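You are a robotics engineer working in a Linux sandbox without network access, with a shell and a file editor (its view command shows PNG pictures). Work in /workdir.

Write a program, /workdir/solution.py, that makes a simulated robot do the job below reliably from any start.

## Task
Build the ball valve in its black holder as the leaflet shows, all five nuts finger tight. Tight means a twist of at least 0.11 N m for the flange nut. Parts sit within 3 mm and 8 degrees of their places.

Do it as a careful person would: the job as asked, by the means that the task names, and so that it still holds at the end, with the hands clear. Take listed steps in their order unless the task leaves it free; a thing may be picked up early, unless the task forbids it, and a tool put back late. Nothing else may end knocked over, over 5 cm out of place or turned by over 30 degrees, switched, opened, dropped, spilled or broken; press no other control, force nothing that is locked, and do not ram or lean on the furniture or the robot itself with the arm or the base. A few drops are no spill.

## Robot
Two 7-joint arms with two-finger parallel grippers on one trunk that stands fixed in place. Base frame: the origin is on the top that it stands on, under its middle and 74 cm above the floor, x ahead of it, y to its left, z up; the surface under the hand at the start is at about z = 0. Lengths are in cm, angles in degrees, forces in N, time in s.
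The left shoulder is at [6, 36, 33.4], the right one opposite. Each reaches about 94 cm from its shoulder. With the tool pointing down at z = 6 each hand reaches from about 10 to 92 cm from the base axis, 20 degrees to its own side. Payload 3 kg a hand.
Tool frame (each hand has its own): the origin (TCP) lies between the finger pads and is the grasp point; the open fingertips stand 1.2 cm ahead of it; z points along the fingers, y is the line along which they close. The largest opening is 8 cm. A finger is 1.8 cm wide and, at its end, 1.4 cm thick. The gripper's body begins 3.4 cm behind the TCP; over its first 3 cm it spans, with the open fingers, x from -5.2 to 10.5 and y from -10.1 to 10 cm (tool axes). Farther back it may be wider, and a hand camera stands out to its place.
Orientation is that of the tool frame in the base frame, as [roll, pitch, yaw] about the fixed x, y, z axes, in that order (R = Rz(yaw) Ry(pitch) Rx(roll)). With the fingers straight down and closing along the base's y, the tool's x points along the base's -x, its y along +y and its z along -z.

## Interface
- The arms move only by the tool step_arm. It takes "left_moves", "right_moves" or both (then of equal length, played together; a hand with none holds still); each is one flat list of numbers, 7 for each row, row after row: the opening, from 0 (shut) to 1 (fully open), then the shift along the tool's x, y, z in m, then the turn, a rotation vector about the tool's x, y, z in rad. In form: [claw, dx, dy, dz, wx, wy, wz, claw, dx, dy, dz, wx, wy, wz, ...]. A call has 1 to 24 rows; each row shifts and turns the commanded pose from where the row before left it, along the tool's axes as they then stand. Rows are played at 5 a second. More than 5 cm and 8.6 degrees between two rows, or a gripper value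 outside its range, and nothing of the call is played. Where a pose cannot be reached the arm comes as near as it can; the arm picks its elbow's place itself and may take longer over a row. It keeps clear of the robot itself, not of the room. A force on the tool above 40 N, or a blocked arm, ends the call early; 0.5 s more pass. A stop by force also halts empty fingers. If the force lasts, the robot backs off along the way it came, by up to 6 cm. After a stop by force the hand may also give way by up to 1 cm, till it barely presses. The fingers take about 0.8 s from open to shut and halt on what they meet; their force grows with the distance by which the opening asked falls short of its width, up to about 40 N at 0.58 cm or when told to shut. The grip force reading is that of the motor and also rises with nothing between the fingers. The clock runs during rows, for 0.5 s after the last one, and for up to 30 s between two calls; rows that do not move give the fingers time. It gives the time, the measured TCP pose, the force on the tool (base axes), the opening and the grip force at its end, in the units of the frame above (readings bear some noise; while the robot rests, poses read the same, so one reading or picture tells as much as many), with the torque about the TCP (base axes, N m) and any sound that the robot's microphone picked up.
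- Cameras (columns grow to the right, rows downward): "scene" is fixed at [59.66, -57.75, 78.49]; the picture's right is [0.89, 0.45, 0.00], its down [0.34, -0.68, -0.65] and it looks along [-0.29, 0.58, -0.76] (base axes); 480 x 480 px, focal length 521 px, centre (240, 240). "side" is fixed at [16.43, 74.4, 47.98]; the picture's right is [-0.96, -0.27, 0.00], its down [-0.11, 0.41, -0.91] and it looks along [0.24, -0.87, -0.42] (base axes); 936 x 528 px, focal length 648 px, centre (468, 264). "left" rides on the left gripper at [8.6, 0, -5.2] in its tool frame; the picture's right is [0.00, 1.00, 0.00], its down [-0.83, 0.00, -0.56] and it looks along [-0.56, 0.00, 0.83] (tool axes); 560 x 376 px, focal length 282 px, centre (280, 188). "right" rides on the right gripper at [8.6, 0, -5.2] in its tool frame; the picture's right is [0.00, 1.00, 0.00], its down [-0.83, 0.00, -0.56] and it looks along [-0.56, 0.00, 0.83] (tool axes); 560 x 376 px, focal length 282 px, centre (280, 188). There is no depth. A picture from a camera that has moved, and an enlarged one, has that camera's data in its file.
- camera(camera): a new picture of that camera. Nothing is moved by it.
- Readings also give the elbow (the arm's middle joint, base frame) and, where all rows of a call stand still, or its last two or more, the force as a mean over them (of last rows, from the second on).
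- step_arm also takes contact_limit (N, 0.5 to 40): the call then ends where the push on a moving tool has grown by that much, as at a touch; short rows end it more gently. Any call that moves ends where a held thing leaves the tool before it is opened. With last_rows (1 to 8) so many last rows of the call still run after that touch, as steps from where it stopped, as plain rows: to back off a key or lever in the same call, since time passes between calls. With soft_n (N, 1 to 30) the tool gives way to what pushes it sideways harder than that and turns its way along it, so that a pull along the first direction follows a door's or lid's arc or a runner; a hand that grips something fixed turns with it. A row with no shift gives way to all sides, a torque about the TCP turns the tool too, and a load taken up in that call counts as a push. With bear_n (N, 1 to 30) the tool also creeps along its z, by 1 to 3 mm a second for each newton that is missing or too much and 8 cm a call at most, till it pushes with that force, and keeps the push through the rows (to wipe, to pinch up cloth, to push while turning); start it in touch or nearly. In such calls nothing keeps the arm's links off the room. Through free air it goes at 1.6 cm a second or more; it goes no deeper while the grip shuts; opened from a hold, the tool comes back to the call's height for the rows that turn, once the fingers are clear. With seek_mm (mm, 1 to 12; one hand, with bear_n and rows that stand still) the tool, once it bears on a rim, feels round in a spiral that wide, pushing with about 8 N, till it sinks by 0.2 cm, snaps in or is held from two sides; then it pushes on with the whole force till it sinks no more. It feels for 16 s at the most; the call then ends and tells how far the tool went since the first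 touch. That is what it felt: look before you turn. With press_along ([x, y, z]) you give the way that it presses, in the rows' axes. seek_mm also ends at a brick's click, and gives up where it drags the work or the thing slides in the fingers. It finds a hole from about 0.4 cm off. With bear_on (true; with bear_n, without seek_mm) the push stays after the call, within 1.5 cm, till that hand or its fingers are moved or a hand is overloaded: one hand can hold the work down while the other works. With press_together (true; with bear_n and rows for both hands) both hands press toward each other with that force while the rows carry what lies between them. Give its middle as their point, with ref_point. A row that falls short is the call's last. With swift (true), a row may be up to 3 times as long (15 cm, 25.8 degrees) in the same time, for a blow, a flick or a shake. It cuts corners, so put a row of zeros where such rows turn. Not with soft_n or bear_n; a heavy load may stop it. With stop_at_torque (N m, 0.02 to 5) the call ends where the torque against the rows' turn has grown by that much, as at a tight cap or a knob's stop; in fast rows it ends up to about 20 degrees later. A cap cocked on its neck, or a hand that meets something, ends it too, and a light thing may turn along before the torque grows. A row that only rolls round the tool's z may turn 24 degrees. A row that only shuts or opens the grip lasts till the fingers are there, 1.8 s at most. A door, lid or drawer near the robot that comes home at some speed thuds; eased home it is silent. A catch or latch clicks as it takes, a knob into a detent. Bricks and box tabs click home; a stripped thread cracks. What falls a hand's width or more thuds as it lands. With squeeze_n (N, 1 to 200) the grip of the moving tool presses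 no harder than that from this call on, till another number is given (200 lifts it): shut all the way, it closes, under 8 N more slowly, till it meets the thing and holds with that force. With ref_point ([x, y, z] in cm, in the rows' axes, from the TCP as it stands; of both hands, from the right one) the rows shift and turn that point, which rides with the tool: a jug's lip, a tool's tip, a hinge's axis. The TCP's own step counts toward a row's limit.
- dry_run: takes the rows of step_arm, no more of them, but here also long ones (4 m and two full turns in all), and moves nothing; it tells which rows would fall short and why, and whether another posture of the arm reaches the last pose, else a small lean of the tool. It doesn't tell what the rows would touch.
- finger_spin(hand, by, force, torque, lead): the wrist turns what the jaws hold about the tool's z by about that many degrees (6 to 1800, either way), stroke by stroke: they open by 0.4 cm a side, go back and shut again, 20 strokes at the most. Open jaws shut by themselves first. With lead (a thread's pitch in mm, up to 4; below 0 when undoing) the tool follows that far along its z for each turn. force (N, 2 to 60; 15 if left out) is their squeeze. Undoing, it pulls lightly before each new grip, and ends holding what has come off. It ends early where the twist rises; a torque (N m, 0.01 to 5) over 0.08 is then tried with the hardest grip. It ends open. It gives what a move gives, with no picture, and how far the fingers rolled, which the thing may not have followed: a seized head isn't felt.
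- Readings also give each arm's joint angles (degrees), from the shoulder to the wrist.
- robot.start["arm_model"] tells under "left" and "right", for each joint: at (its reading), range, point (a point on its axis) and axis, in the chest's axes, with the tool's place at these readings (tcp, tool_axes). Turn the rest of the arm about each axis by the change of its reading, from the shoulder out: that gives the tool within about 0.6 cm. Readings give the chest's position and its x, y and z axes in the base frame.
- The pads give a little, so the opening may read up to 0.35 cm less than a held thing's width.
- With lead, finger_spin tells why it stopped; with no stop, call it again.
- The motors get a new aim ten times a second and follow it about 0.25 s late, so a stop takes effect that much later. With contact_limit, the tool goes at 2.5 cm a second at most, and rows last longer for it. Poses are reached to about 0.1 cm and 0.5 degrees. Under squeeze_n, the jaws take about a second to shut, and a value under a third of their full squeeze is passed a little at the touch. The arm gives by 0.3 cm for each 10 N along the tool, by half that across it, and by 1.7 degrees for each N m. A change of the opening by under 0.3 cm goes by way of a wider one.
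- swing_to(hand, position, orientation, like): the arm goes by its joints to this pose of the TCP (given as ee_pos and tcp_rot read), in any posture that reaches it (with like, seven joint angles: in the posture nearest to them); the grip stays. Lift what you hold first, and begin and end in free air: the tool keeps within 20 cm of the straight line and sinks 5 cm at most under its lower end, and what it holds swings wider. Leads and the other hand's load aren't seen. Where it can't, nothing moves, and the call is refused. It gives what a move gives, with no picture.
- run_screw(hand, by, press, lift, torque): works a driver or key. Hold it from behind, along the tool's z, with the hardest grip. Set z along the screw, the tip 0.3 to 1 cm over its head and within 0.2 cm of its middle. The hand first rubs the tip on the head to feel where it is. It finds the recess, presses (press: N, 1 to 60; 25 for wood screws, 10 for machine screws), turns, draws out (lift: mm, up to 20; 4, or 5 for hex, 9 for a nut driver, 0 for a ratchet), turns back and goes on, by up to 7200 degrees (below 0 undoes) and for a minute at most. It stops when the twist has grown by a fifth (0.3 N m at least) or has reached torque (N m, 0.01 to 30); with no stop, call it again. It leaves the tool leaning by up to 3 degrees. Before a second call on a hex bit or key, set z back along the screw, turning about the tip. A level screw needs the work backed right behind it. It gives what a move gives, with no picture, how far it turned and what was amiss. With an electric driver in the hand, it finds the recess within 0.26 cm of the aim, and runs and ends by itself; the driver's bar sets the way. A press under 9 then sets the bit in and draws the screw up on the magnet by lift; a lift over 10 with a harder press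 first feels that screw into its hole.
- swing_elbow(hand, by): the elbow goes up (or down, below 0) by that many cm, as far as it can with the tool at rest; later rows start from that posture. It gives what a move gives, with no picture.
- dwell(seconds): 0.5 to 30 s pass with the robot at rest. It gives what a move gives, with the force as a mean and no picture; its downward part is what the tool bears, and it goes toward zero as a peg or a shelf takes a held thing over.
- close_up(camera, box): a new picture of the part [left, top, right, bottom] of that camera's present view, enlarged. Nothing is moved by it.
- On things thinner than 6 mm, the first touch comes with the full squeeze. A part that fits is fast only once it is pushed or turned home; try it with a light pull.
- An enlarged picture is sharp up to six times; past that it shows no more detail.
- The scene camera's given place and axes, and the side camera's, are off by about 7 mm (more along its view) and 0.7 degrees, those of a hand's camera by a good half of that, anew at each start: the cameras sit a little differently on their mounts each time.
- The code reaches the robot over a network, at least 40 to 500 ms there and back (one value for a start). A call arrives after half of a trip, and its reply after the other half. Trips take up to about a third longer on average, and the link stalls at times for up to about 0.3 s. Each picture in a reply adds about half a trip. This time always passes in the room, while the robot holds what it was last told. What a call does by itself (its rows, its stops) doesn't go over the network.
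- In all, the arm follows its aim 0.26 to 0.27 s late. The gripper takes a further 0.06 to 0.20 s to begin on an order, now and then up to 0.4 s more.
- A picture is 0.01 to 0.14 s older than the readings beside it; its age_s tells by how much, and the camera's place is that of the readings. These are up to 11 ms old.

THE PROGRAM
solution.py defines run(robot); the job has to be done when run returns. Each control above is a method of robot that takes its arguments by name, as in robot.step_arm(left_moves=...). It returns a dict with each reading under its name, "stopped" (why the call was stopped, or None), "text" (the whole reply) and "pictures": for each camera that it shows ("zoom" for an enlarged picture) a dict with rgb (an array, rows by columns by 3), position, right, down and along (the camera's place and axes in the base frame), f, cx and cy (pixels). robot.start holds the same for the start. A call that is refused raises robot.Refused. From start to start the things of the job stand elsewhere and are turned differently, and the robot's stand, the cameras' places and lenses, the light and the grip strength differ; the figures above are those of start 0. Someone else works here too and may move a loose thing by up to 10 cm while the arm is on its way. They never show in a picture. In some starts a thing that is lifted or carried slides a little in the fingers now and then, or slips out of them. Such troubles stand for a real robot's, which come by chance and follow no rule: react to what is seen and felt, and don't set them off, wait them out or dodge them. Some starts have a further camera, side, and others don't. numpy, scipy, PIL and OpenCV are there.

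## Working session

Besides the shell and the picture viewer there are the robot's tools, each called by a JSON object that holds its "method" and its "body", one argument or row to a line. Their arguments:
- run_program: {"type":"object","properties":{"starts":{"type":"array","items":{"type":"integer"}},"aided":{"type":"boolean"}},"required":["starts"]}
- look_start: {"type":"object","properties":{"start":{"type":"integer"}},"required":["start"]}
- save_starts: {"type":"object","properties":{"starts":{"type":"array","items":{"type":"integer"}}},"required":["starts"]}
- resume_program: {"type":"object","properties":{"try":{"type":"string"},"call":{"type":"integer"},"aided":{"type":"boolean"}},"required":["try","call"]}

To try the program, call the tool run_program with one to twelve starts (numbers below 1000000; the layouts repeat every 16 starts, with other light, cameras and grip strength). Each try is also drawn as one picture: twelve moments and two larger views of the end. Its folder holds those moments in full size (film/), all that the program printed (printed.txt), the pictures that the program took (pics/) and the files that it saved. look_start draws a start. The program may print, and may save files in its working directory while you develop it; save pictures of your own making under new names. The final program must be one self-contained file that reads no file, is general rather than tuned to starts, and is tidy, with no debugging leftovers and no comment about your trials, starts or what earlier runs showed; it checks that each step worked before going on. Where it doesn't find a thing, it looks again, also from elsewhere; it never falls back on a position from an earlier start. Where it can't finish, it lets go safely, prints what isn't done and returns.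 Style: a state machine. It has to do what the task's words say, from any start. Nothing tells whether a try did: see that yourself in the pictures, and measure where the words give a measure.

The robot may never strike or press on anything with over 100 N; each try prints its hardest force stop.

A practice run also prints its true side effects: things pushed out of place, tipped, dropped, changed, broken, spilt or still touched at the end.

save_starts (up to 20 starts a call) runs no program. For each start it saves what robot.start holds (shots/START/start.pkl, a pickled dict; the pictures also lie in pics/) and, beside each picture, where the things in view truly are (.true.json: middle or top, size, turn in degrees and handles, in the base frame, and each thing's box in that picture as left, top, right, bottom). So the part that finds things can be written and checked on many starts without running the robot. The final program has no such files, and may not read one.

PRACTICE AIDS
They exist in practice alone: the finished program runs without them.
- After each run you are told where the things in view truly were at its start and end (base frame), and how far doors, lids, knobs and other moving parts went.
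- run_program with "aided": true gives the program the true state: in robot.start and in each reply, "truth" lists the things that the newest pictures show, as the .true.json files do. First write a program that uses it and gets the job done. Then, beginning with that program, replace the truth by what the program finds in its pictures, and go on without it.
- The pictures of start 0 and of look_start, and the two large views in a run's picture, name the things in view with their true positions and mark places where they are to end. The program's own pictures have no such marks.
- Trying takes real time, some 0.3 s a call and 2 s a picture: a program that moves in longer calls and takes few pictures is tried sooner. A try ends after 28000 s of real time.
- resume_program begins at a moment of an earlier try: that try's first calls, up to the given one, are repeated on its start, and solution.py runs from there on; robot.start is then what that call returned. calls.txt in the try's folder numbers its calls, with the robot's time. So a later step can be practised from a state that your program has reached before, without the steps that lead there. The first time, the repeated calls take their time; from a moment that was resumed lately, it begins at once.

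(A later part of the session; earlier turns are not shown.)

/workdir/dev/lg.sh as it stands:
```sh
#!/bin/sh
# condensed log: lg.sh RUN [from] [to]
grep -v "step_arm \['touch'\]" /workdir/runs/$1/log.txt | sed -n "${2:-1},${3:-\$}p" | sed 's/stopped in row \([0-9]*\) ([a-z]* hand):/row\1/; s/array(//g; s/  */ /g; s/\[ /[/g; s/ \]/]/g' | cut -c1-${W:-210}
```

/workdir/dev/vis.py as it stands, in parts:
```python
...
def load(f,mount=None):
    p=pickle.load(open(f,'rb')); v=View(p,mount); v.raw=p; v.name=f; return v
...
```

```bash
cd /workdir; grep -v "stop_at_torque\|twist\| tighten" runs/017_start4/log.txt > /tmp/l; cp runs/017_start4/log.txt /tmp/l0; W=175 sh dev/lg.sh 017_start4 | grep -v "FIND\|CARRY\|INSERT\|TICK\|CHECK" | sed -n 1,135p
```

```text
[0 0s] SURVEY seat cpu 1 real 0
[83 119s] survey () seat0.80(-17,-7) seat0.80(-23,-6) gask1.13(-27,4) leve1.27(25,5) bonn1.07(37,6) pack1.11(1,13) glan0.97(43,-14) nut0.96(3,-13) thru0.75(-16,1) nut1.04(11,-
[89 163s] examine ball True [32, 33, 34] [-35.46 5.08 3.16] yaw -161.8 tilt 0.0 {'ball': 1.06} | ball [-35.5 5.1 6.6] y-161 t0
[93 174s] examine seat True [35, 36] [-16.47 -6.51 2.62] yaw -179.6 tilt 0.9 {'seat': 1.16} | seat [-16.5 -6.5 2.7] y0 t0
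[93 174s] PICK seat cpu 137 real 282
[99 192s] approach 6 #0 right cost 1.5 lean 1 yaw 0 lift 0.00 w 0.62
[104 198s] gripped 0.60 refit [-0. 0. -0.] err [-0.03 -0.04 -0.06] F [-0.2, -0.2, 0.2]
[107 200s] held v38 same [0.03 0. 2.16] open 0.60 | [0.1 0. 2.]
[110 205s] held v39 same [0.03 0. 2.16] open 0.60 | [0.1 0.1 2.1]
[113 212s] in h 1.51 off [-0.02 0.] F [0.2, 2.4, 1.1] T [0.04, 0.0, 0.01]
[114 212s] held v40 same [0.03 0. 2.16] open 0.60 | [0. 0. 2.1]
[119 216s] placed [41, 42] [-1.87 0.02 4.01] yaw 0.2 tilt 0.6 h 0.01 merit 0.63 | seat [-1.9 -0. 4.] y1 t0
[123 222s] placed [41, 42, 43] [-1.87 -0.08 3.96] yaw 0.7 tilt 1.1 h -0.04 merit 1.11 | seat [-1.9 -0. 4.] y1 t0
[127 227s] examine seat True [44, 45] [-22.98 -6.56 2.68] yaw -179.8 tilt 0.0 {'seat': 1.01} | seat [-23. -6.5 2.7] y0 t0
[127 227s] PICK seat cpu 141 real 327
[130 233s] approach 6 #0 right cost 1.3 lean 0 yaw -180 lift 0.00 w 0.62
[135 239s] gripped 0.59 refit [0. 0.02 -0.04] err [0.06 0.02 -0.01] F [-0.6, 0.3, 0.3]
[138 241s] held v47 same [-0.05 0. 2.11] open 0.59 | [0. -0. 2.]
[141 245s] held v48 same [-0.05 0. 2.11] open 0.59 | [0. 0.1 2.]
[144 254s] in h 1.40 off [-0.02 -0.03] F [-0.6, 0.0, 0.2] T [0.02, -0.04, 0.01]
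[145 254s] held v49 same [-0.05 0. 2.11] open 0.59 | [-0. -3.9 3.5] [-0. -0.1 2.]
[150 258s] placed [50, 51] [1.87 -0.06 4.02] yaw -0.4 tilt 0.8 h 0.02 merit 0.61 | seat [1.9 -0. 4.] y0 t0
[153 262s] placed [50, 51, 52] [1.88 0.1 3.8] yaw -0.2 tilt 1.3 h -0.20 merit 0.66 | seat [1.9 -0. 4.] y0 t0
[155 266s] placed [50, 51, 52, 53] [1.87 -0.01 3.98] yaw -0.4 tilt 0.2 h -0.02 merit 0.87 | seat [1.9 -0. 4.] y0 t0
[163 286s] examine ball True [54, 55, 56] [-35.48 5.12 3.17] yaw -160.8 tilt 0.0 {'ball': 0.99} | ball [-35.5 5.1 6.6] y-161 t0
[163 286s] PICK ball cpu 154 real 384
[166 297s] approach 6 #0 left cost 0.9 lean 10 yaw 19 lift 0.00 w 0.81
[171 302s] gripped 0.82 refit [-0.02 -0. -0.05] err [-0.05 -0.06 -0.12] F [0.6, -0.7, 2.7]
[174 304s] held v58 same [-1.33 0. 7.91] open 0.82 | [-0.7 -0.1 4.5]
[177 310s] held v59 same [-1.33 0. 7.91] open 0.82 | [-0.7 0.1 4.5]
[181 322s] in h -0.03 off [-0.11 0.] F [-0.1, -1.0, -1.2] T [-0.01, -0.06, -0.03]
[182 322s] held v60 same [-1.33 0. 7.91] open 0.82 | [-0.7 0. 4.4]
[187 326s] placed [61, 62] [0.03 -0.06 3.99] yaw 0.5 tilt 0.1 h -0.01 merit 1.25 | ball [-0. -0.1 7.4] y-179 t0
[192 332s] examine thrust washer True [63, 64] [-16.5 0.95 1.67] yaw 90.0 tilt 1.9 {'thrust': 1.15} | thrust [-16.5 1. 1.8] y0 t0
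[192 332s] PICK thrust washer cpu 161 real 420
[198 352s] approach 6 #0 right cost 1.7 lean 2 yaw 30 lift 0.00 w 2.20
[203 358s] gripped 2.11 refit [0.01 -0.01 -0.01] err [0.04 0.08 -0.04] F [-0.1, -0.2, 0.3]
[206 360s] held v66 same [-0.04 -0. 0.79] open 2.11 | [-0.1 0.1 0.7]
[209 365s] held v67 same [-0.04 -0. 0.79] open 2.11 | [-0.1 0. 0.7]
[210 365s] stem [68] top [0.11 -0.11 13.15] yaw 0.7 | ball [-0. -0.1 7.4] y-179 t0
[214 376s] in h 3.18 off [-0.04 0.01] F [0.1, -0.4, -0.3] T [0.0, 0.0, 0.0]
[215 376s] held v69 MOVED [-0. 0. 0.5] rot [-0. 32.6 0.] [-0.04 0. 1.29] open 2.11 | [-0.1 0.1 0.7]
[220 380s] stem [70, 71] top [0.06 -0.06 13.15] yaw -0.1 | ball [-0. -0.1 7.4] y-179 t0
[220 380s] placed [70, 71] [0.05 -0.07 5.98] yaw 0.0 tilt 0.6 h -0.02 merit 0.87 | thrust [-0. -0.1 6.] y15 t0
[227 394s] examine gasket True [72, 73] [-26.98 4.11 1.77] yaw 174.6 tilt 0.2 {'gasket': 1.12} | gasket [-27. 4.1 1.8] y-4 t0
[227 394s] PICK gasket cpu 167 real 467
[230 401s] approach 6 #0 left cost 1.7 lean 0 yaw -95 lift 0.00 w 5.60
[235 407s] gripped 5.55 refit [-0.01 0. -0.02] err [0. -0.04 -0.04] F [1.0, -0.4, 0.6]
[238 409s] held v75 same [3. 0. 0.74] open 5.55 | [3. -0. 0.7]
[241 414s] held v76 same [3. 0. 0.74] open 5.55 | [3.1 0. 0.7]
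[244 421s] in h 0.50 off [0.03 -0.14] F [-0.4, 0.1, 0.8] T [0.01, 0.02, -0.02]
[245 421s] held v77 same [3. 0. 0.74] open 5.55 | [3.1 -0. 0.6]
[250 425s] stem [78, 79] top [-0.04 -0.06 13.15] yaw -0.7 | ball [-0. -0.1 7.4] y-179 t0
[250 425s] placed [78, 79] [0.04 0.05 6.44] yaw 0.1 tilt 0.6 h 0.04 merit 1.10 | gasket [0.1 0.1 6.4] y0 t0
[257 436s] examine bonnet True [80, 81] [36.8 6.9 1.57] yaw -153.6 tilt 0.3 {'bonnet': 1.0} | bonnet [36.8 6.9 2.4] y-153 t0
[257 436s] PICK bonnet cpu 171 real 502
[260 443s] approach 6 #0 right cost 0.9 lean 10 yaw 41 lift 0.00 w 2.80
[265 449s] gripped 2.80 refit [0.01 0. -0.04] err [0.02 0.05 -0.03] F [-0.2, -0.2, -1.0]
[268 451s] held v83 same [-0.44 0. 2.6] open 2.79 | [-0.3 -0.1 1.8]
[271 456s] held v84 same [-0.44 0. 2.6] open 2.79 | [-0.3 0. 1.8]
[272 456s] stem [85] top [0.12 -0.35 13.14] yaw -0.4 | ball [-0. -0.1 7.4] y-179 t0
[277 471s] in h 0.00 off [-0.06 0.03] F [-0.1, 0.6, -3.9] T [-0.02, 0.0, 0.02]
[278 471s] held v86 same [-0.44 0. 2.6] open 2.79 | [-0.3 -0. 1.8]
[283 475s] stem [87, 88] top [0.08 -0.35 13.14] yaw 6.3 | ball [-0. -0. 7.4] y-179 t0
[283 475s] placed [87, 88] [-0.04 -0.02 7.31] yaw -0.1 tilt 0.8 h 0.01 merit 1.11 | bonnet [-0. -0. 8.1] y-179 t0
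[288 483s] examine nut True [89, 90] [15.35 10.02 1.41] yaw 132.8 tilt 0.0 {'nut': 1.05} | nut [15.3 10. 1.4] y-76 t0
[288 483s] PICK nut cpu 182 real 557
[291 493s] approach 6 #0 right cost 0.9 lean 0 yaw 103 lift 0.00 w 1.30
[296 498s] gripped 1.26 refit [0.03 0.01 -0.06] err [-0.03 -0.05 -0.01] F [-0.6, 0.6, -0.8]
[299 500s] held v92 same [0.03 0. 1.01] open 1.26 | [-0. -0. 0.9]
[303 509s] held v93 same [0.03 0. 1.01] open 1.26 | [-0. 0. 0.9]
[306 514s] in h 0.75 off [-0.07 0.03] F [-0.4, 0.5, -0.1] T [0.09, -0.01, 0.02]
[307 514s] held v94 same [0.03 0. 1.01] open 1.26 | [-0. 0. 0.9]
[312 519s] stem [95, 96] top [0.02 -0.12 13.15] yaw -1.2 | ball [-0. -0.1 7.4] y-179 t0
[312 519s] placed [95, 96] [3.51 1.86 8.73] yaw 0.5 tilt 3.5 h 0.75 merit 1.20 | nut [3.5 1.9 8.8] y150 t0
[312 519s] SCREW nut cpu 186 real 596
[316 528s] approach 2 #0 right cost 1.5 lean 0 yaw 120 lift 0.75 w 1.30
[323 548s] nut v97 [3.47 1.89 8.65] yaw 4.1 tilt 3.4 h 0.67 merit 1.31 | nut [3.5 1.9 8.7] y152 t0
[329 567s] nut v98 [3.45 1.91 8.54] yaw 3.4 tilt 3.2 h 0.56 merit 1.34 | nut [3.5 1.9 8.5] y153 t0
[335 585s] nut v99 [3.46 1.91 8.36] yaw 3.6 tilt 3.0 h 0.38 merit 1.32 | nut [3.5 1.9 8.4] y154 t0
[341 603s] nut v100 [3.48 1.9 8.26] yaw 60.2 tilt 2.7 h 0.28 merit 1.34 | nut [3.5 1.9 8.3] y151 t0
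[347 621s] nut v101 [3.46 1.92 8.09] yaw 61.5 tilt 2.9 h 0.11 merit 1.12 | nut [3.5 1.9 8.2] y151 t0
[352 634s] tighten -31.9 0.0 1.28
[353 635s] tighten -33.7 0.01 1.28
[354 636s] tighten -35.6 0.06 1.28
[355 638s] tighten -37.5 0.01 1.28
[356 639s] tighten -39.7 0.03 1.28
[357 641s] tighten -41.7 -0.02 1.28
[358 642s] tighten -43.6 0.03 1.28
[359 643s] tighten -45.7 0.02 1.28
[360 645s] tighten -47.5 0.01 1.28
[361 646s] tighten -49.7 0.03 1.28
[362 648s] tighten -51.7 -0.03 1.28
[363 649s] tighten -53.7 -0.01 1.28
[364 650s] tighten -55.5 0.02 1.28
[365 652s] tighten -57.5 0.04 1.28
[366 653s] tighten -59.8 -0.01 1.28
[368 655s] nut v102 [3.47 1.9 8.05] yaw 91.1 tilt 2.5 h 0.07 merit 1.32 | nut [3.5 1.9 8.1] y-58 t0
[372 667s] ! step_arm ['row3 the torque grew by the amount asked; the commanded pose is now the measured one']
[374 669s] tighten -37.5 0.07 1.28
[375 671s] tighten -39.5 0.08 1.28
[376 672s] tighten -41.5 0.1 1.28
[377 673s] tighten -43.7 0.14 1.28
[378 675s] tighten -45.4 0.13 1.28
[379 676s] tighten -47.4 0.17 1.28
[380 678s] tighten -49.5 0.18 1.28
[381 679s] tighten -51.3 0.29 1.28
[384 681s] nut v103 [3.49 1.89 8.02] yaw 101.6 tilt 2.3 h 0.04 merit 1.34 | nut [3.5 1.8 8.] y132 t0
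[396 705s] examine nut True [104, 105] [23.89 -24.28 0.59] yaw 106.0 tilt 0.0 {'nut': 1.24} | nut [23.9 -24.3 0.6] y18 t0
[396 705s] PICK nut cpu 195 real 841
[399 714s] approach 6 #0 left cost 1.0 lean 0 yaw -104 lift 0.00 w 1.30
[404 720s] gripped 1.27 refit [-0.01 0. -0.01] err [0.05 0.01 0.09] F [0.2, -0.7, 0.6]
[407 722s] held v107 same [-0.04 0. 0.91] open 1.27 | [-0. 0. 0.9]
[410 727s] held v108 same [-0.04 0. 0.91] open 1.27 | [-0. 0.1 0.9]
[413 732s] in h 0.79 off [0.03 0.05] F [-0.3, -0.1, 0.8] T [0.06, -0.02, -0.06]
[414 732s] held v109 same [-0.04 0. 0.91] open 1.27 | [-0.1 -0. 0.9]
[419 737s] stem [110, 111] top [-0.07 -0.07 13.15] yaw -0.3 | ball [-0. -0. 7.4] y179 t0
[419 737s] placed [110, 111] [-3.59 -1.87 8.82] yaw -0.9 tilt 0.6 h 0.84 merit 1.29 | nut [-3.5 -1.9 8.8] y30 t0
[419 737s] SCREW nut cpu 199 real 869
[423 743s] approach 2 #0 left cost 1.6 lean 0 yaw -60 lift 0.84 w 1.30
[430 763s] nut v112 [-3.54 -1.91 8.71] yaw 5.9 tilt 0.8 h 0.73 merit 1.36 | nut [-3.5 -1.9 8.7] y34 t0
[436 781s] nut v113 [-3.52 -1.93 8.57] yaw 61.8 tilt 0.9 h 0.59 merit 1.35 | nut [-3.5 -1.9 8.5] y31 t0
[442 799s] nut v114 [-3.48 -1.97 8.46] yaw 64.7 tilt 0.8 h 0.48 merit 1.37 | nut [-3.5 -1.9 8.4] y34 t0
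[448 816s] nut v115 [-3.52 -1.95 8.32] yaw 124.0 tilt 0.4 h 0.34 merit 1.40 | nut [-3.5 -1.9 8.3] y34 t0
[454 834s] nut v116 [-3.51 -1.97 8.21] yaw 145.3 tilt 0.3 h 0.23 merit 1.38 | nut [-3.5 -1.9 8.2] y55 t0
[460 852s] nut v117 [-3.51 -1.97 8.1] yaw 145.2 tilt 0.5 h 0.12 merit 1.29 | nut [-3.5 -1.9 8.1] y55 t0
[463 858s] ! step_arm ['row11 the torque grew by the amount asked; the commanded pose is now the measured one']
[465 861s] tighten 144.1 0.06 1.24
[466 862s] tighten 142.1 0.07 1.24
[467 864s] tighten 140.3 0.08 1.24
[468 865s] tighten 138.5 0.11 1.24
[469 866s] tighten 136.3 0.12 1.24
[470 868s] tighten 134.2 0.14 1.24
[471 869s] tighten 132.5 0.16 1.24
[472 870s] tighten 130.4 0.2 1.24
```

```bash
cd /workdir; W=185 sh dev/lg.sh 017_start4 | grep -v "FIND\|CARRY\|INSERT\|TICK\|CHECK\|PICK" | awk '/ tighten /{printf "%s:%s ",$4,$5; next} / nut v/{printf "h%s ",$(NF-9); next} {print}' | sed -n '88,$p' | cut -c1-330
```

```text
[498 908s] held v123 same [-0.11 0. 1.06] open 1.24 | [-0.2 -0. 1.] [3.2 1.8 3.7]
[501 913s] NOT IN h 1.17 off [-0.08 -0.03] F [0.3, -0.4, -0.1] T [0.01, 0.0, -0.01]
[503 914s] held v124 same [-0.11 0. 1.06] open 1.24 | [-0.1 0. 1.] [3.2 1.8 3.7]
[506 919s] in h 0.79 off [-0.02 0.03] F [-0.6, 1.3, 0.4] T [-0.03, 0.0, 0.02]
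[506 919s] in h 0.79 off [-0.02 0.03] F [-0.6, 1.3, 0.4] T [-0.03, 0.0, 0.02]
[507 919s] held v125 same [-0.11 0. 1.06] open 1.24 | [-0.1 0. 1.] [3.2 1.9 1.8]
[512 923s] stem [126, 127] top [0.02 -0.04 13.15] yaw 0.8 | ball [-0. -0.1 7.4] y-179 t0
[512 923s] placed [126, 127] [3.45 -1.91 8.87] yaw 57.2 tilt 0.3 h 0.89 merit 1.20 | nut [3.5 -1.9 8.8] y-149 t0
[512 923s] SCREW nut cpu 212 real 1091
[516 929s] approach 2 #0 left cost 1.4 lean 0 yaw -120 lift 0.89 w 1.30
h0.72 h0.62 h0.49 h0.34 h0.23 87.9:-0.02 86.2:0.03 84.2:0.02 82.1:0.0 79.9:0.02 77.8:-0.05 76.1:0.0 73.8:0.01 72.1:0.01 70.0:0.02 68.1:-0.02 66.0:0.0 64.0:-0.03 62.0:0.0 60.2:0.04 h0.16 [572 1067s] ! step_arm ['row3 the torque grew by the amount asked; the commanded pose is now the measured one']
80.5:0.07 78.6:0.05 76.6:0.09 74.7:0.07 72.4:0.1 70.5:0.1 68.7:0.11 66.6:0.18 64.6:0.2 h-0.01 [592 1093s] examine nut True [135, 136] [26.53 -7.2 1.39] yaw 103.7 tilt 0.0 {'nut': 1.0} | nut [26.5 -7.2 1.4] y134 t0
[595 1101s] approach 6 #0 left cost 1.1 lean 0 yaw 134 lift 0.00 w 1.30
[600 1106s] gripped 1.28 refit [-0. 0. 0.03] err [-0.02 -0.05 -0.01] F [0.4, -0.1, 0.8]
[603 1108s] held v138 same [0.01 0. 1.01] open 1.28 | [-0.1 0. 1.]
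[607 1116s] held v139 same [0.01 -0. 1.01] open 1.28 | [-0.1 -0. 0.9] [-0.1 -3.8 3.7]
[610 1121s] NOT IN h 1.22 off [0.01 -0.] F [0.1, 0.3, 0.5] T [-0.02, 0.01, -0.01]
[612 1122s] held v140 same [0.01 -0. 1.01] open 1.28 | [-0. 0. 1.] [-0. -3.8 3.7]
[615 1126s] NOT IN h 1.30 off [-0.06 -0.06] F [-0.3, -0.2, 0.6] T [0.0, -0.04, 0.01]
[616 1131s] ! step_arm ['the left tool went since the first touch: [-0.01, 0.19, -0.5]', 'row2 it sank and bears again, or is held from two sides; the commanded pose is now the measured
[616 1131s] in h 0.81 off [-0.05 0.11] F [0.7, -0.4, 0.7] T [-0.03, 0.01, -0.04]
[617 1131s] held v141 same [0.01 -0. 1.01] open 1.28 | [-0.1 0. 1.] [-0.1 -3.8 1.8]
[622 1135s] stem [142, 143] top [-0.01 -0.08 13.15] yaw -0.0 | ball [-0. -0.1 7.4] y-178 t0
[622 1135s] placed [142, 143] [-3.55 1.88 8.81] yaw 1.0 tilt 2.3 h 0.83 merit 1.25 | nut [-3.5 1.9 8.8] y-89 t0
[622 1135s] SCREW nut cpu 221 real 1444
[626 1141s] approach 2 #0 left cost 1.4 lean 0 yaw -110 lift 0.83 w 1.30
h0.73 h0.61 h0.48 98.2:0.0 96.2:-0.01 94.0:0.01 92.2:0.04 90.2:0.02 87.9:0.0 86.1:0.03 84.0:-0.01 82.2:-0.01 79.9:-0.04 78.1:0.0 76.0:-0.03 74.0:0.01 72.2:-0.03 70.2:0.01 h0.33 h0.21 h0.12 [682 1280s] ! step_arm ['row4 the torque grew by the amount asked; the commanded pose is now the measured one']
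71.0:0.06 69.0:0.12 67.2:0.09 65.2:0.15 63.2:0.12 61.2:0.14 59.1:0.13 57.3:0.18 55.2:0.13 53.5:0.15 50.9:0.07 49.1:0.11 47.3:0.11 45.3:0.13 43.2:0.08 h0.09 [703 1308s] ! step_arm ['row4 the torque grew by the amount asked; the commanded pose is now the measured one']
66.1:0.2 h0.09 [713 1319s] examine packing ring True [152, 153] [1.23 12.97 0.32] yaw 90.0 tilt 0.0 {'packin': 1.1} | packin [1.2 12.9 0.4] y-90 t0
[716 1334s] approach 6 #0 left cost 1.2 lean 0 yaw 30 lift 0.00 w 2.00
[721 1339s] gripped 1.91 refit [-0.01 0.05 0.03] err [0.01 -0.01 -0.02] F [-0.3, 0.3, -0.1]
[724 1341s] held v155 same [-0.01 -0. 1.] open 1.91 | [-0. 0. 0.9]
[727 1346s] held v156 same [-0.01 -0. 1.] open 1.91 | [0. 0.1 0.9]
[728 1346s] stem [157] top [0.02 -0.12 13.15] yaw -0.4 | ball [-0. -0.1 7.4] y-179 t0
[731 1354s] NOT IN h 1.99 off [-0.03 -0.06] F [-0.5, 0.9, 0.1] T [-0.01, 0.01, 0.0]
[733 1356s] held v158 same [-0.01 -0. 1.] open 1.91 | [-0. -0. 0.9]
[734 1356s] stem [159] top [0.04 -0.07 13.16] yaw -3.2 | ball [-0. -0. 7.4] y-179 t0
[738 1366s] in h 1.19 off [0.08 -0.01] F [0.2, 0.6, -0.3] T [0.01, 0.02, -0.01]
[738 1366s] in h 1.19 off [0.08 -0.01] F [0.2, 0.6, -0.3] T [0.01, 0.02, -0.01]
[739 1366s] held v160 same [-0.01 0. 1.] open 1.91 | [0. -0. 1.]
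[744 1370s] stem [161, 162] top [0.01 -0.06 13.16] yaw -1.9 | ball [-0. -0. 7.4] y-179 t0
[744 1370s] placed [161, 162] [0.03 -0.04 8.87] yaw 0.0 tilt 0.1 h -0.00 merit 0.74 | packin [-0. -0. 8.8] y-91 t0
[747 1375s] stem [161, 162, 163] top [-0.02 -0.01 13.14] yaw -0.8 | ball [-0. -0. 7.4] y-179 t0
[747 1375s] placed [161, 162, 163] [-0. 0.01 8.79] yaw 0.0 tilt 0.1 h -0.08 merit 0.79 | packin [-0. -0. 8.8] y-91 t0
[749 1379s] stem [161, 162, 163, 164] top [-0.01 -0.01 13.14] yaw -1.3 | ball [-0. -0. 7.4] y-179 t0
[749 1379s] placed [161, 162, 163, 164] [0. 0.03 8.79] yaw -0.0 tilt 0.1 h -0.08 merit 0.75 | packin [-0. -0. 8.8] y-91 t0
[751 1382s] stem [161, 162, 163, 164, 165] top [0.01 -0.02 13.14] yaw -0.7 | ball [-0. -0. 7.4] y-179 t0
[751 1382s] placed [161, 162, 163, 164, 165] [0.01 0.03 8.8] yaw 0.0 tilt 0.1 h -0.07 merit 0.75 | packin [-0. -0. 8.8] y-91 t0
[755 1389s] examine gland bush True [166, 167] [42.73 -13.95 0.61] yaw 120.1 tilt 0.0 {'gland ': 1.05} | gland [42.7 -14. 0.6] y164 t0
[755 1389s] REFUSED swing_to left [22. -36.7 33.] it found no way there; nothing moved
[757 1396s] REFUSED swing_to left [22. -36.7 33.] it found no way there; nothing moved
[761 1400s] ! dry_run ["left hand would fall short: row 1 (row 1: the arm would meet the robot's body; short by 9.8 cm and 0.0 degrees; no clear posture reaches the last pose from here;
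[763 1404s] REFUSED swing_to left [22.1 -36.8 33.] it found no way there; nothing moved
[766 1410s] approach 6 #4 left cost 1.6 lean 20 yaw 165 lift 0.00 w 2.73
[771 1415s] gripped 2.72 refit [-0. 0.01 -0.01] err [-0.02 -0. -0.02] F [0.0, -0.1, 1.3]
[774 1417s] held v169 same [0.37 0. 1.15] open 2.72 | [0.3 -0. 1.2]
[777 1422s] held v170 same [0.37 -0. 1.15] open 2.72 | [0.3 0.1 1.1]
[778 1422s] stem [171] top [0.02 0.02 13.15] yaw 6.2 | ball [-0. -0. 7.4] y-179 t0
[782 1433s] in h 0.25 off [0.04 -0.05] F [0.5, 0.1, 0.2] T [0.0, -0.01, 0.02]
[783 1433s] held v172 same [0.37 -0. 1.15] open 2.72 | [0.3 0.1 1.1]
[788 1437s] stem [173, 174] top [0.04 0.04 13.15] yaw 1.8 | ball [-0. -0. 7.4] y-179 t0
[788 1437s] placed [173, 174] [0.07 0.02 9.91] yaw 0.0 tilt 1.3 h 0.01 merit 0.91 | gland [-0. -0. 9.9] y131 t0
[793 1443s] examine lever True [175, 176] [25.37 4.5 1.28] yaw 3.3 tilt 0.0 {'lever': 1.22} | lever [23. 4.3 1.3] y3 t0
[796 1451s] approach 6 #0 left cost 0.8 lean 0 yaw -87 lift 0.20 w 1.93
[801 1457s] gripped 1.90 refit [-0.01 -0.01 0.01] err [-0.03 0.04 -0.06] F [-0.4, 0.2, 0.6]
[804 1459s] held v178 same [4.55 -0. 0.86] open 1.90 | [-0.4 -0. 0.8]
[807 1464s] held v179 same [4.55 -0. 0.86] open 1.90 | [-0.4 -0. 0.9]
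[808 1464s] stem [180] top [-0.04 -0.01 13.15] yaw 0.4 | ball [-0. -0. 7.4] y-179 t0
[811 1472s] in h 0.01 off [0.03 0.03] F [-0.9, -0.4, -0.9] T [0.0, -0.02, 0.01]
[812 1472s] held v181 same [4.55 -0. 0.86] open 1.90 | [-0.4 -0. 0.8]
[817 1476s] stem [182, 183] top [-0.03 -0.03 13.15] yaw 5.9 | ball [-0. -0. 7.4] y-179 t1
[817 1476s] placed [182, 183] [7.3 0.59 11.] yaw 4.9 tilt 3.1 h 0.29 merit 0.37 | lever [5. -0. 10.6] y0 t7
[820 1480s] stem [182, 183, 184] top [0.03 -0.04 13.15] yaw 2.5 | ball [-0. -0. 7.4] y-179 t1
[820 1480s] placed [182, 183, 184] [7.4 0. 10.75] yaw 0.3 tilt 2.9 h 0.01 merit 0.89 | lever [5. -0. 10.6] y0 t7
[824 1484s] examine steel washer True [185, 186] [-16.52 7.48 1.44] yaw -90.0 tilt 2.9 {'steel ': 1.08} | steel [-16.5 7.5 1.7] y0 t0
[827 1490s] approach 6 #0 left cost 0.9 lean 1 yaw 15 lift 0.00 w 2.15
[832 1495s] gripped 2.12 refit [0. -0. 0.08] err [-0.05 -0.04 0.03] F [-0.8, 0.6, 0.4]
[835 1497s] held v188 same [-0.01 0. 0.87] open 2.12 | [-0. -0. 0.7]
[838 1502s] held v189 same [-0.01 0. 0.87] open 2.12 | [0.1 0. 0.7]
[839 1502s] stem [190] top [0.12 -0.07 13.15] yaw -5.5 | ball [-0. -0. 7.4] y-179 t1
[842 1508s] in h 0.52 off [0.06 -0.04] F [-0.8, 0.4, 0.1] T [-0.02, -0.01, -0.01]
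[843 1508s] held v191 same [-0.01 0. 0.87] open 2.12 | [0. -0. 0.7]
[848 1512s] stem [192, 193] top [0.13 -0.09 13.15] yaw 0.5 | ball [-0. -0. 7.4] y-179 t1
[848 1512s] placed [192, 193] [0.18 -0.07 11.71] yaw -0.0 tilt 0.1 h 0.01 merit 0.89 | steel [0.2 -0. 11.8] y-14 t7
[853 1519s] examine nut True [194, 195] [3.44 -12.55 0.57] yaw 112.3 tilt 0.0 {'nut': 1.11} | nut [3.4 -12.6 0.6] y138 t0
[856 1526s] approach 6 #0 left cost 1.2 lean 0 yaw 142 lift 0.00 w 1.30
[861 1532s] gripped 1.27 refit [-0.01 0.01 0.] err [-0.03 0.01 0.05] F [-1.6, -1.1, 0.5]
[864 1534s] held v197 same [0.04 0. 0.95] open 1.27 | [0. 0. 0.9]
[867 1538s] held v198 same [0.04 -0. 0.95] open 1.27 | [-0. -0.1 0.9]
[868 1538s] stem [199] top [0.16 0.02 13.15] yaw 6.5 | ball [-0. -0. 7.4] y-179 t1
[871 1544s] in h 0.70 off [-0. 0.11] F [0.0, 0.1, 0.8] T [0.01, 0.03, 0.01]
[872 1544s] held v200 same [0.04 -0. 0.95] open 1.27 | [-0. -0. 1.]
[877 1548s] stem [201, 202] top [0.17 -0.03 13.15] yaw 4.5 | ball [-0. -0. 7.4] y-179 t0
[877 1548s] placed [201, 202] [0.15 0.07 13.34] yaw -1.6 tilt 1.3 h 0.94 merit 1.19 | nut [0.1 -0. 13.1] y148 t0
[877 1548s] STEADY nut cpu 257 real 2164
[883 1567s] approach 10 #0 right cost 0.4 lean 58 yaw 92 lift 0.00 w 1.93
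[888 1573s] SCREW nut cpu 257 real 2187
[891 1577s] approach 4 #0 left cost 1.7 lean 0 yaw 10 lift 0.94 w 1.30
h0.72 h0.49 h0.39 h0.26 h0.13 [926 1684s] ! step_arm ['row4 the torque grew by the amount asked; the commanded pose is now the measured one']
-179.7:0.03 178.3:0.03 176.4:0.04 174.2:0.03 172.2:0.04 170.3:0.03 168.3:0.04 166.1:0.04 164.5:0.07 162.5:0.04 160.3:0.05 158.2:0.04 156.5:0.06 154.4:0.05 152.2:0.05 h0.07 [947 1713s] ! step_arm ['row4 the torque grew by the amount asked; the commanded pose is now the measured one']
-171.1:0.03 -173.2:0.06 -175.2:0.02 -177.4:0.05 -179.1:0.03 179.0:0.02 176.8:0.07 174.9:0.05 172.9:0.02 171.0:0.04 168.8:0.07 166.9:0.05 165.0:0.06 163.0:0.0 160.8:0.04 h0.09 [968 1743s] ! step_arm ['row4 the torque grew by the amount asked; the commanded pose is now the measured one']
-157.7:0.03 -159.9:0.05 -161.8:0.06 -163.8:0.1 -165.8:0.05 -168.1:0.07 -170.0:0.05 -172.0:0.02 -174.0:0.07 -175.9:0.04 -178.1:0.02 -179.9:0.07 178.1:0.04 176.2:0.05 174.1:0.01 h0.04 [989 1770s] ! step_arm ['row3 the torque grew by the amount asked; the commanded pose is now the measured one']
-152.8:0.05 -154.8:0.08 -156.9:0.08 -159.0:0.07 -161.0:0.06 -162.9:0.06 -165.1:0.06 -166.9:0.05 -168.8:0.03 -170.9:0.08 -173.0:0.08 -175.1:0.09 -176.7:0.11 -178.9:0.07 178.9:0.12 h0.07 [1010 1798s] ! step_arm ['row3 the torque grew by the amount asked; the commanded pose is now the measured one']
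-151.6:0.07 -153.5:0.06 -155.4:0.06 -157.3:0.06 -159.5:0.07 -161.4:0.06 -163.3:0.04 -165.4:0.08 -167.5:0.04 -169.1:0.18 -171.2:0.16 -173.2:0.2 h-0.03 
```

```bash
cd /workdir; W=330 sh dev/lg.sh 017_start0 | grep -v "CARRY\|INSERT\|TICK\|CHECK\|held" | head -32; echo; W=200 sh dev/lg.sh 017_start9 | grep -v "CARRY\|INSERT\|TICK\|CHECK\|held" | sed -n '15,$p'
```

```text
[0 0s] SURVEY seat cpu 1 real 0
[86 130s] survey () seat0.80(-16,-7) seat0.80(-23,-7) gask0.96(-24,6) leve1.07(23,-0) bonn1.05(22,-28) pack0.94(-1,9) nut1.02(10,-1) stee0.96(-16,7) glan0.99(25,-19) nut1.02(2,-18) ball0.84(-5,-14) nut1.15(7,8) nut0.93(36,3) thru0.73(-16,1) nut1.04(23,26) nut0.71(-38,-11) nut1.10(-30,6) nut0.72(13,11)
[90 164s] examine ball True [34, 35] [-4.02 -13.79 2.39] yaw 179.0 tilt 0.0 {'ball': 1.0} | ball [-4.1 -13.8 5.8] y128 t0
[90 164s] FIND seat cpu 130 real 270
[96 180s] examine seat False [36, 37, 38] [-16.38 -6.53 3.42] yaw 178.8 tilt 0.6 {'seat': 0.77} | seat [-16.5 -6.5 2.7] y0 t0
[100 186s] examine seat True [39, 40] [-22.96 -6.57 2.67] yaw -179.5 tilt 0.0 {'seat': 1.22} | seat [-23. -6.6 2.7] y0 t0
[100 186s] PICK seat cpu 134 real 285
[106 207s] approach 6 #0 right cost 1.5 lean 0 yaw 0 lift 0.00 w 0.62
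[111 212s] gripped 0.61 refit [-0.01 0.01 -0.02] err [-0.02 -0.01 -0.03] F [-1.2, 0.3, 0.4]
[124 235s] in h 0.11 off [-0.01 0.01] F [0.4, 0.9, 0.1] T [-0.02, 0.02, -0.01]
[130 239s] placed [46, 47] [-1.89 0.03 4.] yaw -0.7 tilt 0.5 h 0.00 merit 0.63 | seat [-1.9 -0. 4.] y0 t0
[133 245s] placed [46, 47, 48] [-1.89 0.04 3.97] yaw -0.4 tilt 0.9 h -0.03 merit 1.09 | seat [-1.9 -0. 4.] y0 t0
[133 245s] FIND seat cpu 137 real 333
[159 284s] survey () gask1.06(-26,7) leve1.14(24,-0) bonn0.87(21,-27) pack0.96(-1,9) nut1.00(10,-1) nut1.07(2,-18) glan0.90(24,-19) nut1.03(36,3) ball1.04(-3,-14) stee0.96(-17,8) nut0.96(7,8) thru0.79(-16,1) thru0.86(23,26) nut0.94(-30,6) seat0.74(13,11) seat0.98(-13,11) nut0.72(13,-11)
[163 319s] examine seat False [61, 62] [-12.94 10.84 1.2] yaw 90.1 tilt 0.0 {'seat': 0.39, 'nut': 0.57, 'packin': 0.28} | 
[169 327s] survey ([46.88, 13.91, 1.2]),) leve1.14(24,-0) bonn0.87(21,-27) nut1.00(10,-1) nut1.07(2,-18) glan0.90(24,-19) nut1.03(36,3) ball1.04(-3,-14) nut0.96(7,8) thru0.86(23,26) gask0.91(-24,6) pack0.96(-1,9) stee0.94(-16,8) thru0.75(-16,1) nut0.78(-13,11) nut0.84(-29,6)
[175 361s] examine seat False [66, 67] [13.02 10.95 1.2] yaw 90.1 tilt 0.0 {'seat': 0.33} | 
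[181 374s] examine seat False [68, 69] [-37.7 -11.07 1.2] yaw 90.1 tilt 0.0 {'seat': 0.43} | 
[187 389s] examine seat False [70, 71] [-38.2 11.05 1.2] yaw 90.1 tilt 0.0 {'seat': 0.28} | 
[193 400s] examine seat False [72, 73] [38.07 11.02 1.2] yaw 90.1 tilt 0.0 {'seat': 0.6} | 
[223 442s] survey () gask1.12(-21,6) leve1.16(24,-0) bonn1.00(22,-26) pack0.96(-1,9) glan0.98(25,-19) nut1.03(10,-1) stee0.96(-16,7) nut1.02(2,-18) nut0.91(36,3) nut1.18(7,8) thru0.73(-16,1) nut0.94(23,26) pack0.84(-30,6) nut0.71(-13,11)
[229 484s] examine seat False [88, 89] [37.97 -11.01 1.2] yaw 90.1 tilt 0.0 {'seat': 0.57} | 
[235 498s] examine seat False [90, 91, 92] [-12.96 -10.94 1.2] yaw 90.1 tilt 0.0 {'seat': 0.58} | 
[239 503s] examine seat False [93, 94] [-4.02 -13.8 2.41] yaw 127.7 tilt 0.0 {'ball': 1.42} | ball [-4.1 -13.8 5.8] y128 t0
[243 514s] examine seat False [95, 96] [-12.92 10.67 1.2] yaw 90.1 tilt 0.0 {'seat': 0.55, 'nut': 0.51} | 
[249 529s] examine seat False [97, 98] [38.09 11. 1.2] yaw 90.1 tilt 0.0 {'seat': 0.32} | 
[255 542s] examine seat False [99, 100] [-0.19 -28.41 1.2] yaw 90.1 tilt 0.0 {'seat': 0.48, 'nut': 0.37, 'packin': 0.26} | 
[263 563s] examine seat False [101, 102, 103] [-38.07 11.12 1.2] yaw 90.1 tilt 0.0 {'seat': 0.35} | 
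[267 570s] examine seat False [104, 105] [-37.91 -11.44 1.2] yaw 90.1 tilt 0.0 {'seat': 0.38, 'nut': 0.6} | 
[267 570s] TROUBLE no seat is to be seen
[267 570s] RECOVER seat cpu 404 real 772
[267 570s] FIND seat cpu 404 real 772

[122 214s] approach 6 #0 right cost 1.3 lean 0 yaw -180 lift 0.00 w 0.62
[127 219s] gripped 0.60 refit [0. 0.02 -0.04] err [0.02 0.01 0.05] F [0.5, -0.7, 0.2]
[136 234s] in h 1.48 off [0.07 0.04] F [-0.1, 0.2, 0.5] T [-0.02, 0.01, 0.0]
[142 238s] placed [47, 48] [1.81 0.02 3.98] yaw 0.4 tilt 1.5 h -0.02 merit 1.09 | seat [1.9 0.1 4.] y0 t0
[142 238s] FIND ball cpu 156 real 352
[149 253s] examine ball False [49, 50] [-35.97 2.95 2.81] yaw 90.0 tilt 0.0 {'ball': 0.54} | ball [-35.8 2.9 6.6] y-77 t0
[155 263s] survey ([38.96, 41.94, 2.81]),) leve1.22(31,7) bonn1.09(11,-11) pack0.99(47,7) nut0.95(-0,9) glan1.03(25,17) nut1.09(23,-17) nut1.11(4,9) nut1.10(8,12) nut1.35(46,-9) stee0.98(-17,6) gask1.
[186 330s] survey () gask1.15(-28,2) leve1.25(31,7) bonn1.04(11,-10) glan1.00(25,17) pack1.13(47,7) nut1.15(23,-16) nut1.08(0,9) nut1.18(46,-9) nut1.04(9,12) nut0.89(4,9) thru0.75(-17,1) stee0.91(-17,
[194 382s] examine ball True [68, 69, 70] [-35.8 2.86 3.18] yaw 102.2 tilt 0.0 {'ball': 0.97} | ball [-35.8 2.9 6.6] y-77 t0
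[194 382s] PICK ball cpu 329 real 611
[197 396s] approach 6 #0 left cost 1.2 lean 0 yaw -78 lift 0.00 w 0.81
[203 403s] TROUBLE the grip missed
[203 403s] RECOVER ball cpu 330 real 622
[203 403s] FIND ball cpu 330 real 622
[210 414s] examine ball True [72, 73, 74] [-35.78 2.85 3.18] yaw 101.0 tilt 0.0 {'ball': 0.9} | ball [-35.8 2.9 6.6] y-77 t0
[210 414s] PICK ball cpu 338 real 637
[213 424s] approach 6 #0 left cost 1.2 lean 0 yaw -79 lift 0.00 w 0.81
[218 430s] gripped 0.79 refit [-0. -0.03 -0.02] err [-0.02 -0. -0.07] F [0.3, -0.5, 0.3]
[228 449s] in h 0.12 off [-0.05 0.03] F [0.2, 0.3, -1.4] T [0.05, 0.04, 0.01]
[234 453s] placed [79, 80] [0.02 0.06 4.01] yaw 0.3 tilt 0.7 h 0.01 merit 1.19 | ball [-0. 0.1 7.4] y-179 t0
[234 453s] FIND thrust washer cpu 342 real 667
[239 458s] examine thrust washer True [81, 82] [-16.49 1. 1.71] yaw 90.1 tilt 3.7 {'thrust': 1.05} | thrust [-16.5 1. 1.8] y0 t0
[239 458s] PICK thrust washer cpu 344 real 672
[245 476s] approach 6 #0 right cost 1.8 lean 4 yaw 30 lift 0.00 w 2.20
[250 482s] gripped 2.12 refit [-0.01 -0. -0.] err [0.01 -0.02 0.02] F [0.7, -0.2, 0.0]
[257 488s] stem [86] top [0.02 0.07 13.17] yaw 0.5 | ball [-0. 0.1 7.4] y-179 t0
[261 499s] in h 3.37 off [0. -0.04] F [-0.1, -0.1, -0.4] T [-0.03, -0.01, -0.01]
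[267 504s] stem [88, 89] top [0.03 0.03 13.16] yaw 0.3 | ball [-0. 0.1 7.4] y-179 t0
[267 504s] placed [88, 89] [0.03 0.01 6.02] yaw -0.0 tilt 0.2 h 0.02 merit 0.89 | thrust [-0. 0.1 6.] y-32 t0
[267 504s] FIND gasket cpu 348 real 705
[272 511s] examine gasket True [90, 91] [-26.22 1.32 1.5] yaw -175.2 tilt 10.2 {'gasket': 1.03} | gasket [-26.2 1.3 1.6] y5 t11
[272 511s] PICK gasket cpu 350 real 711
[272 511s] approach 0 None
[275 519s] approach 2 #0 right cost 4.9 lean 10 yaw 95 lift 0.50 w 5.60
[281 527s] TROUBLE the grip missed
[281 527s] RECOVER gasket cpu 350 real 720
[281 527s] FIND gasket cpu 350 real 720
[286 534s] examine gasket True [93, 94] [-25.98 -1.13 0.89] yaw -176.9 tilt 0.0 {'gasket': 0.97} | gasket [-26. -1.1 0.9] y4 t0
[286 534s] PICK gasket cpu 353 real 726
[286 534s] approach 0 None
[289 542s] approach 2 #0 right cost 3.2 lean 0 yaw 93 lift 0.34 w 5.60
[294 548s] gripped 5.48 refit [0.03 0. -0.02] err [0. 0.03 -0.16] F [0.4, -0.1, 0.0]
[297 550s] PUT_DOWN gasket cpu 354 real 736
[302 563s] FIND gasket cpu 354 real 745
```

View /workdir/runs/017_start4/film.png

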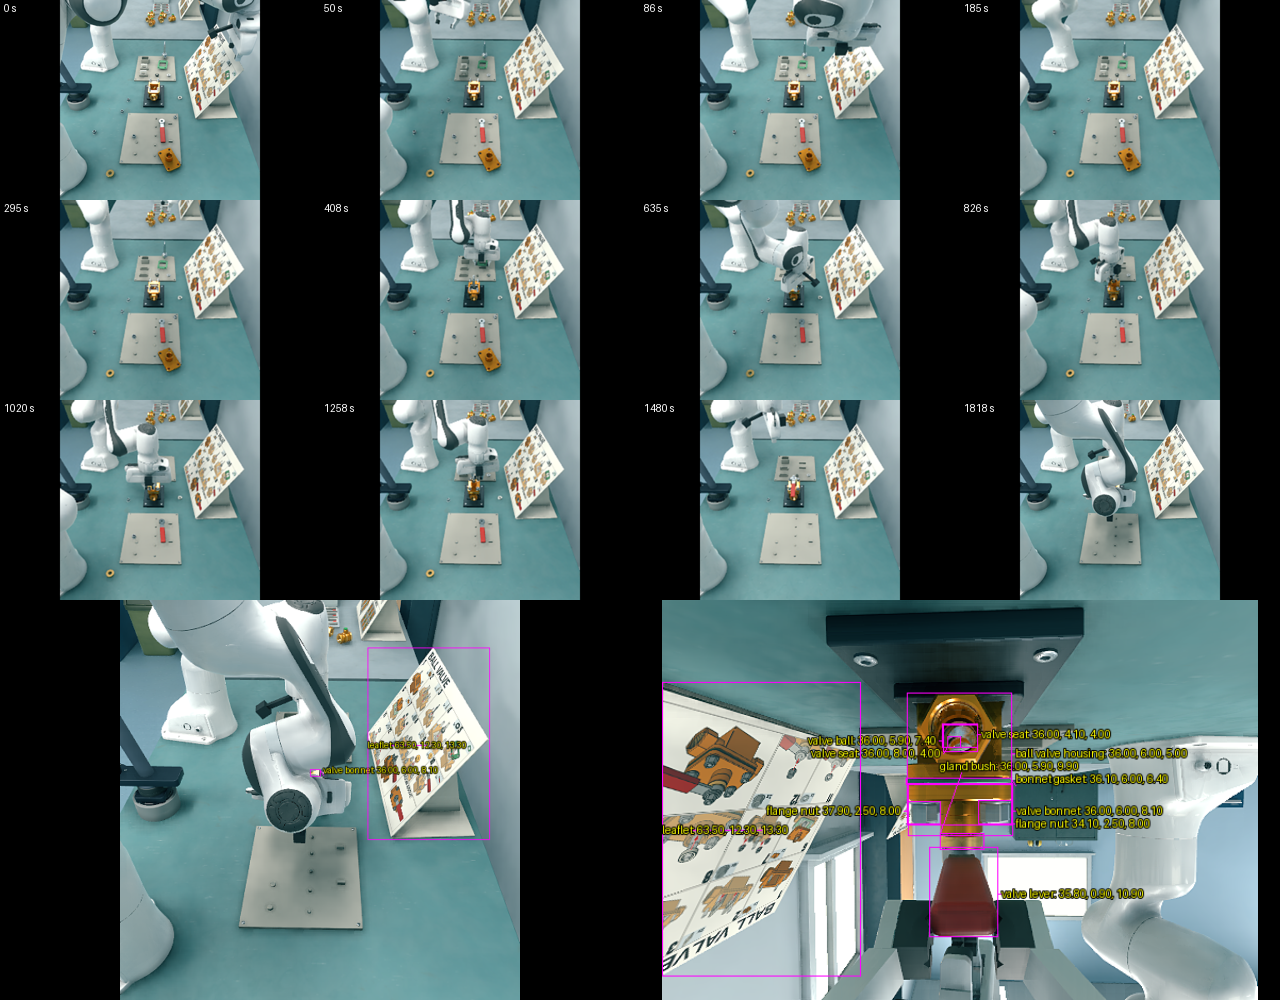

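```bash
cd /workdir; ls runs/017_start4 | grep -v "^v[0-9]\|^ck" ; tail -5 runs/017_start4/log.txt | cut -c1-200; python3 - <<'E'
import pickle,glob
f=sorted(glob.glob('/workdir/runs/017_start4/v*.pkl'))[-1]; p=pickle.load(open(f,'rb')); print(f)
for t in p['truth']: print({k:v for k,v in t.items() if k!='box'})
E
python3 -c "import threadpoolctl" ; env | grep -i thread; python3 -c "import numpy; numpy.show_config()" | grep -i -A3 '"blas"' | head; lscpu | grep -i "model name\|thread"
```

```text
calls.txt
film
film.png
log.txt
pics
printed.txt
solution.py
[1021 1813s]    tighten -169.1 0.18 1.27
[1022 1814s]    tighten -171.2 0.16 1.28
[1023 1816s]    tighten -173.2 0.2 1.31
[1026 1818s]   nut v212 [ 0.22 -0.02 12.37] yaw 108.8 tilt 1.1 h -0.03 merit 1.30 | nut [ 0.2 -0.  12.4] y140 t2
[1026 1818s] TICK_OFF nut cpu 260 real 3012
/workdir/runs/017_start4/v212.pkl
{'name': 'valve seat', 'centre': [36.0, 8.0, 4.0], 'size': [0.6, 3.8, 3.8], 'yaw': -90.0, 'tilt': 0, 'foot_top_z': [2.1, 5.9]}
{'name': 'valve seat', 'centre': [36.0, 4.1, 4.0], 'size': [0.6, 3.8, 3.8], 'yaw': -90.0, 'tilt': 0, 'foot_top_z': [2.1, 5.9]}
{'name': 'valve ball', 'centre': [36.0, 5.9, 7.4], 'size': [3.0, 3.6, 11.6], 'yaw': 82.0, 'tilt': 2, 'foot_top_z': [1.6, 13.2]}
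{'name': 'thrust washer', 'centre': [36.0, 6.0, 6.1], 'size': [2.2, 2.2, 0.3], 'yaw': -83.0, 'tilt': 2, 'foot_top_z': [5.9, 6.2]}
{'name': 'bonnet gasket', 'centre': [36.1, 6.0, 6.4], 'size': [9.0, 5.6, 0.2], 'yaw': -90.0, 'tilt': 0, 'foot_top_z': [6.3, 6.5]}
{'name': 'valve bonnet', 'centre': [36.0, 6.0, 8.1], 'size': [9.0, 5.6, 3.1], 'yaw': 89.0, 'tilt': 0, 'foot_top_z': [6.5, 9.6]}
{'name': 'packing ring', 'centre': [36.0, 5.9, 8.8], 'size': [2.0, 2.0, 0.8], 'yaw': 179.0, 'tilt': 0, 'foot_top_z': [8.4, 9.3]}
{'name': 'gland bush', 'centre': [36.0, 5.9, 9.9], 'size': [2.8, 2.8, 1.3], 'yaw': 44.0, 'tilt': 1, 'foot_top_z': [9.2, 10.6]}
{'name': 'valve lever', 'centre': [35.8, 0.9, 10.9], 'size': [12.5, 2.6, 1.0], 'yaw': -92.0, 'tilt': 2, 'foot_top_z': [10.1, 11.7]}
{'name': 'steel washer', 'centre': [36.1, 5.8, 11.7], 'size': [2.2, 2.2, 0.2], 'yaw': -113.0, 'tilt': 2, 'foot_top_z': [11.5, 11.8]}
{'name': 'flange nut', 'centre': [36.0, 5.8, 12.4], 'size': [1.7, 1.7, 1.2], 'yaw': 50.0, 'tilt': 2, 'foot_top_z': [11.8, 13.0]}
{'name': 'flange nut', 'centre': [34.1, 2.5, 8.0], 'size': [1.7, 1.7, 1.2], 'yaw': 100.0, 'tilt': 0, 'foot_top_z': [7.4, 8.6]}
{'name': 'flange nut', 'centre': [37.9, 9.5, 8.0], 'size': [1.7, 1.7, 1.2], 'yaw': 159.0, 'tilt': 0, 'foot_top_z': [7.4, 8.6]}
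{'name': 'flange nut', 'centre': [37.9, 2.5, 8.0], 'size': [1.7, 1.7, 1.2], 'yaw': 43.0, 'tilt': 0, 'foot_top_z': [7.4, 8.6]}
{'name': 'flange nut', 'centre': [34.1, 9.5, 8.0], 'size': [1.7, 1.7, 1.2], 'yaw': -75.0, 'tilt': 0, 'foot_top_z': [7.4, 8.6]}
{'name': 'ball valve housing', 'centre': [36.0, 6.0, 5.0], 'size': [11.8, 5.6, 7.5], 'yaw': -90.0, 'tilt': 0, 'foot_top_z': [1.2, 8.7]}
    "blas": {
      "name": "scipy-openblas",
      "found": true,
      "version": "0.3.30",Traceback (most recent call last):
  File "<string>", line 1, in <module>
    import threadpoolctl
ModuleNotFoundError: No module named 'threadpoolctl'
numpy/__config__.py:155: UserWarning: Install `pyyaml` for better output
  warnings.warn("Install `pyyaml` for better output", stacklevel=1)
bash: lscpu: command not found
```

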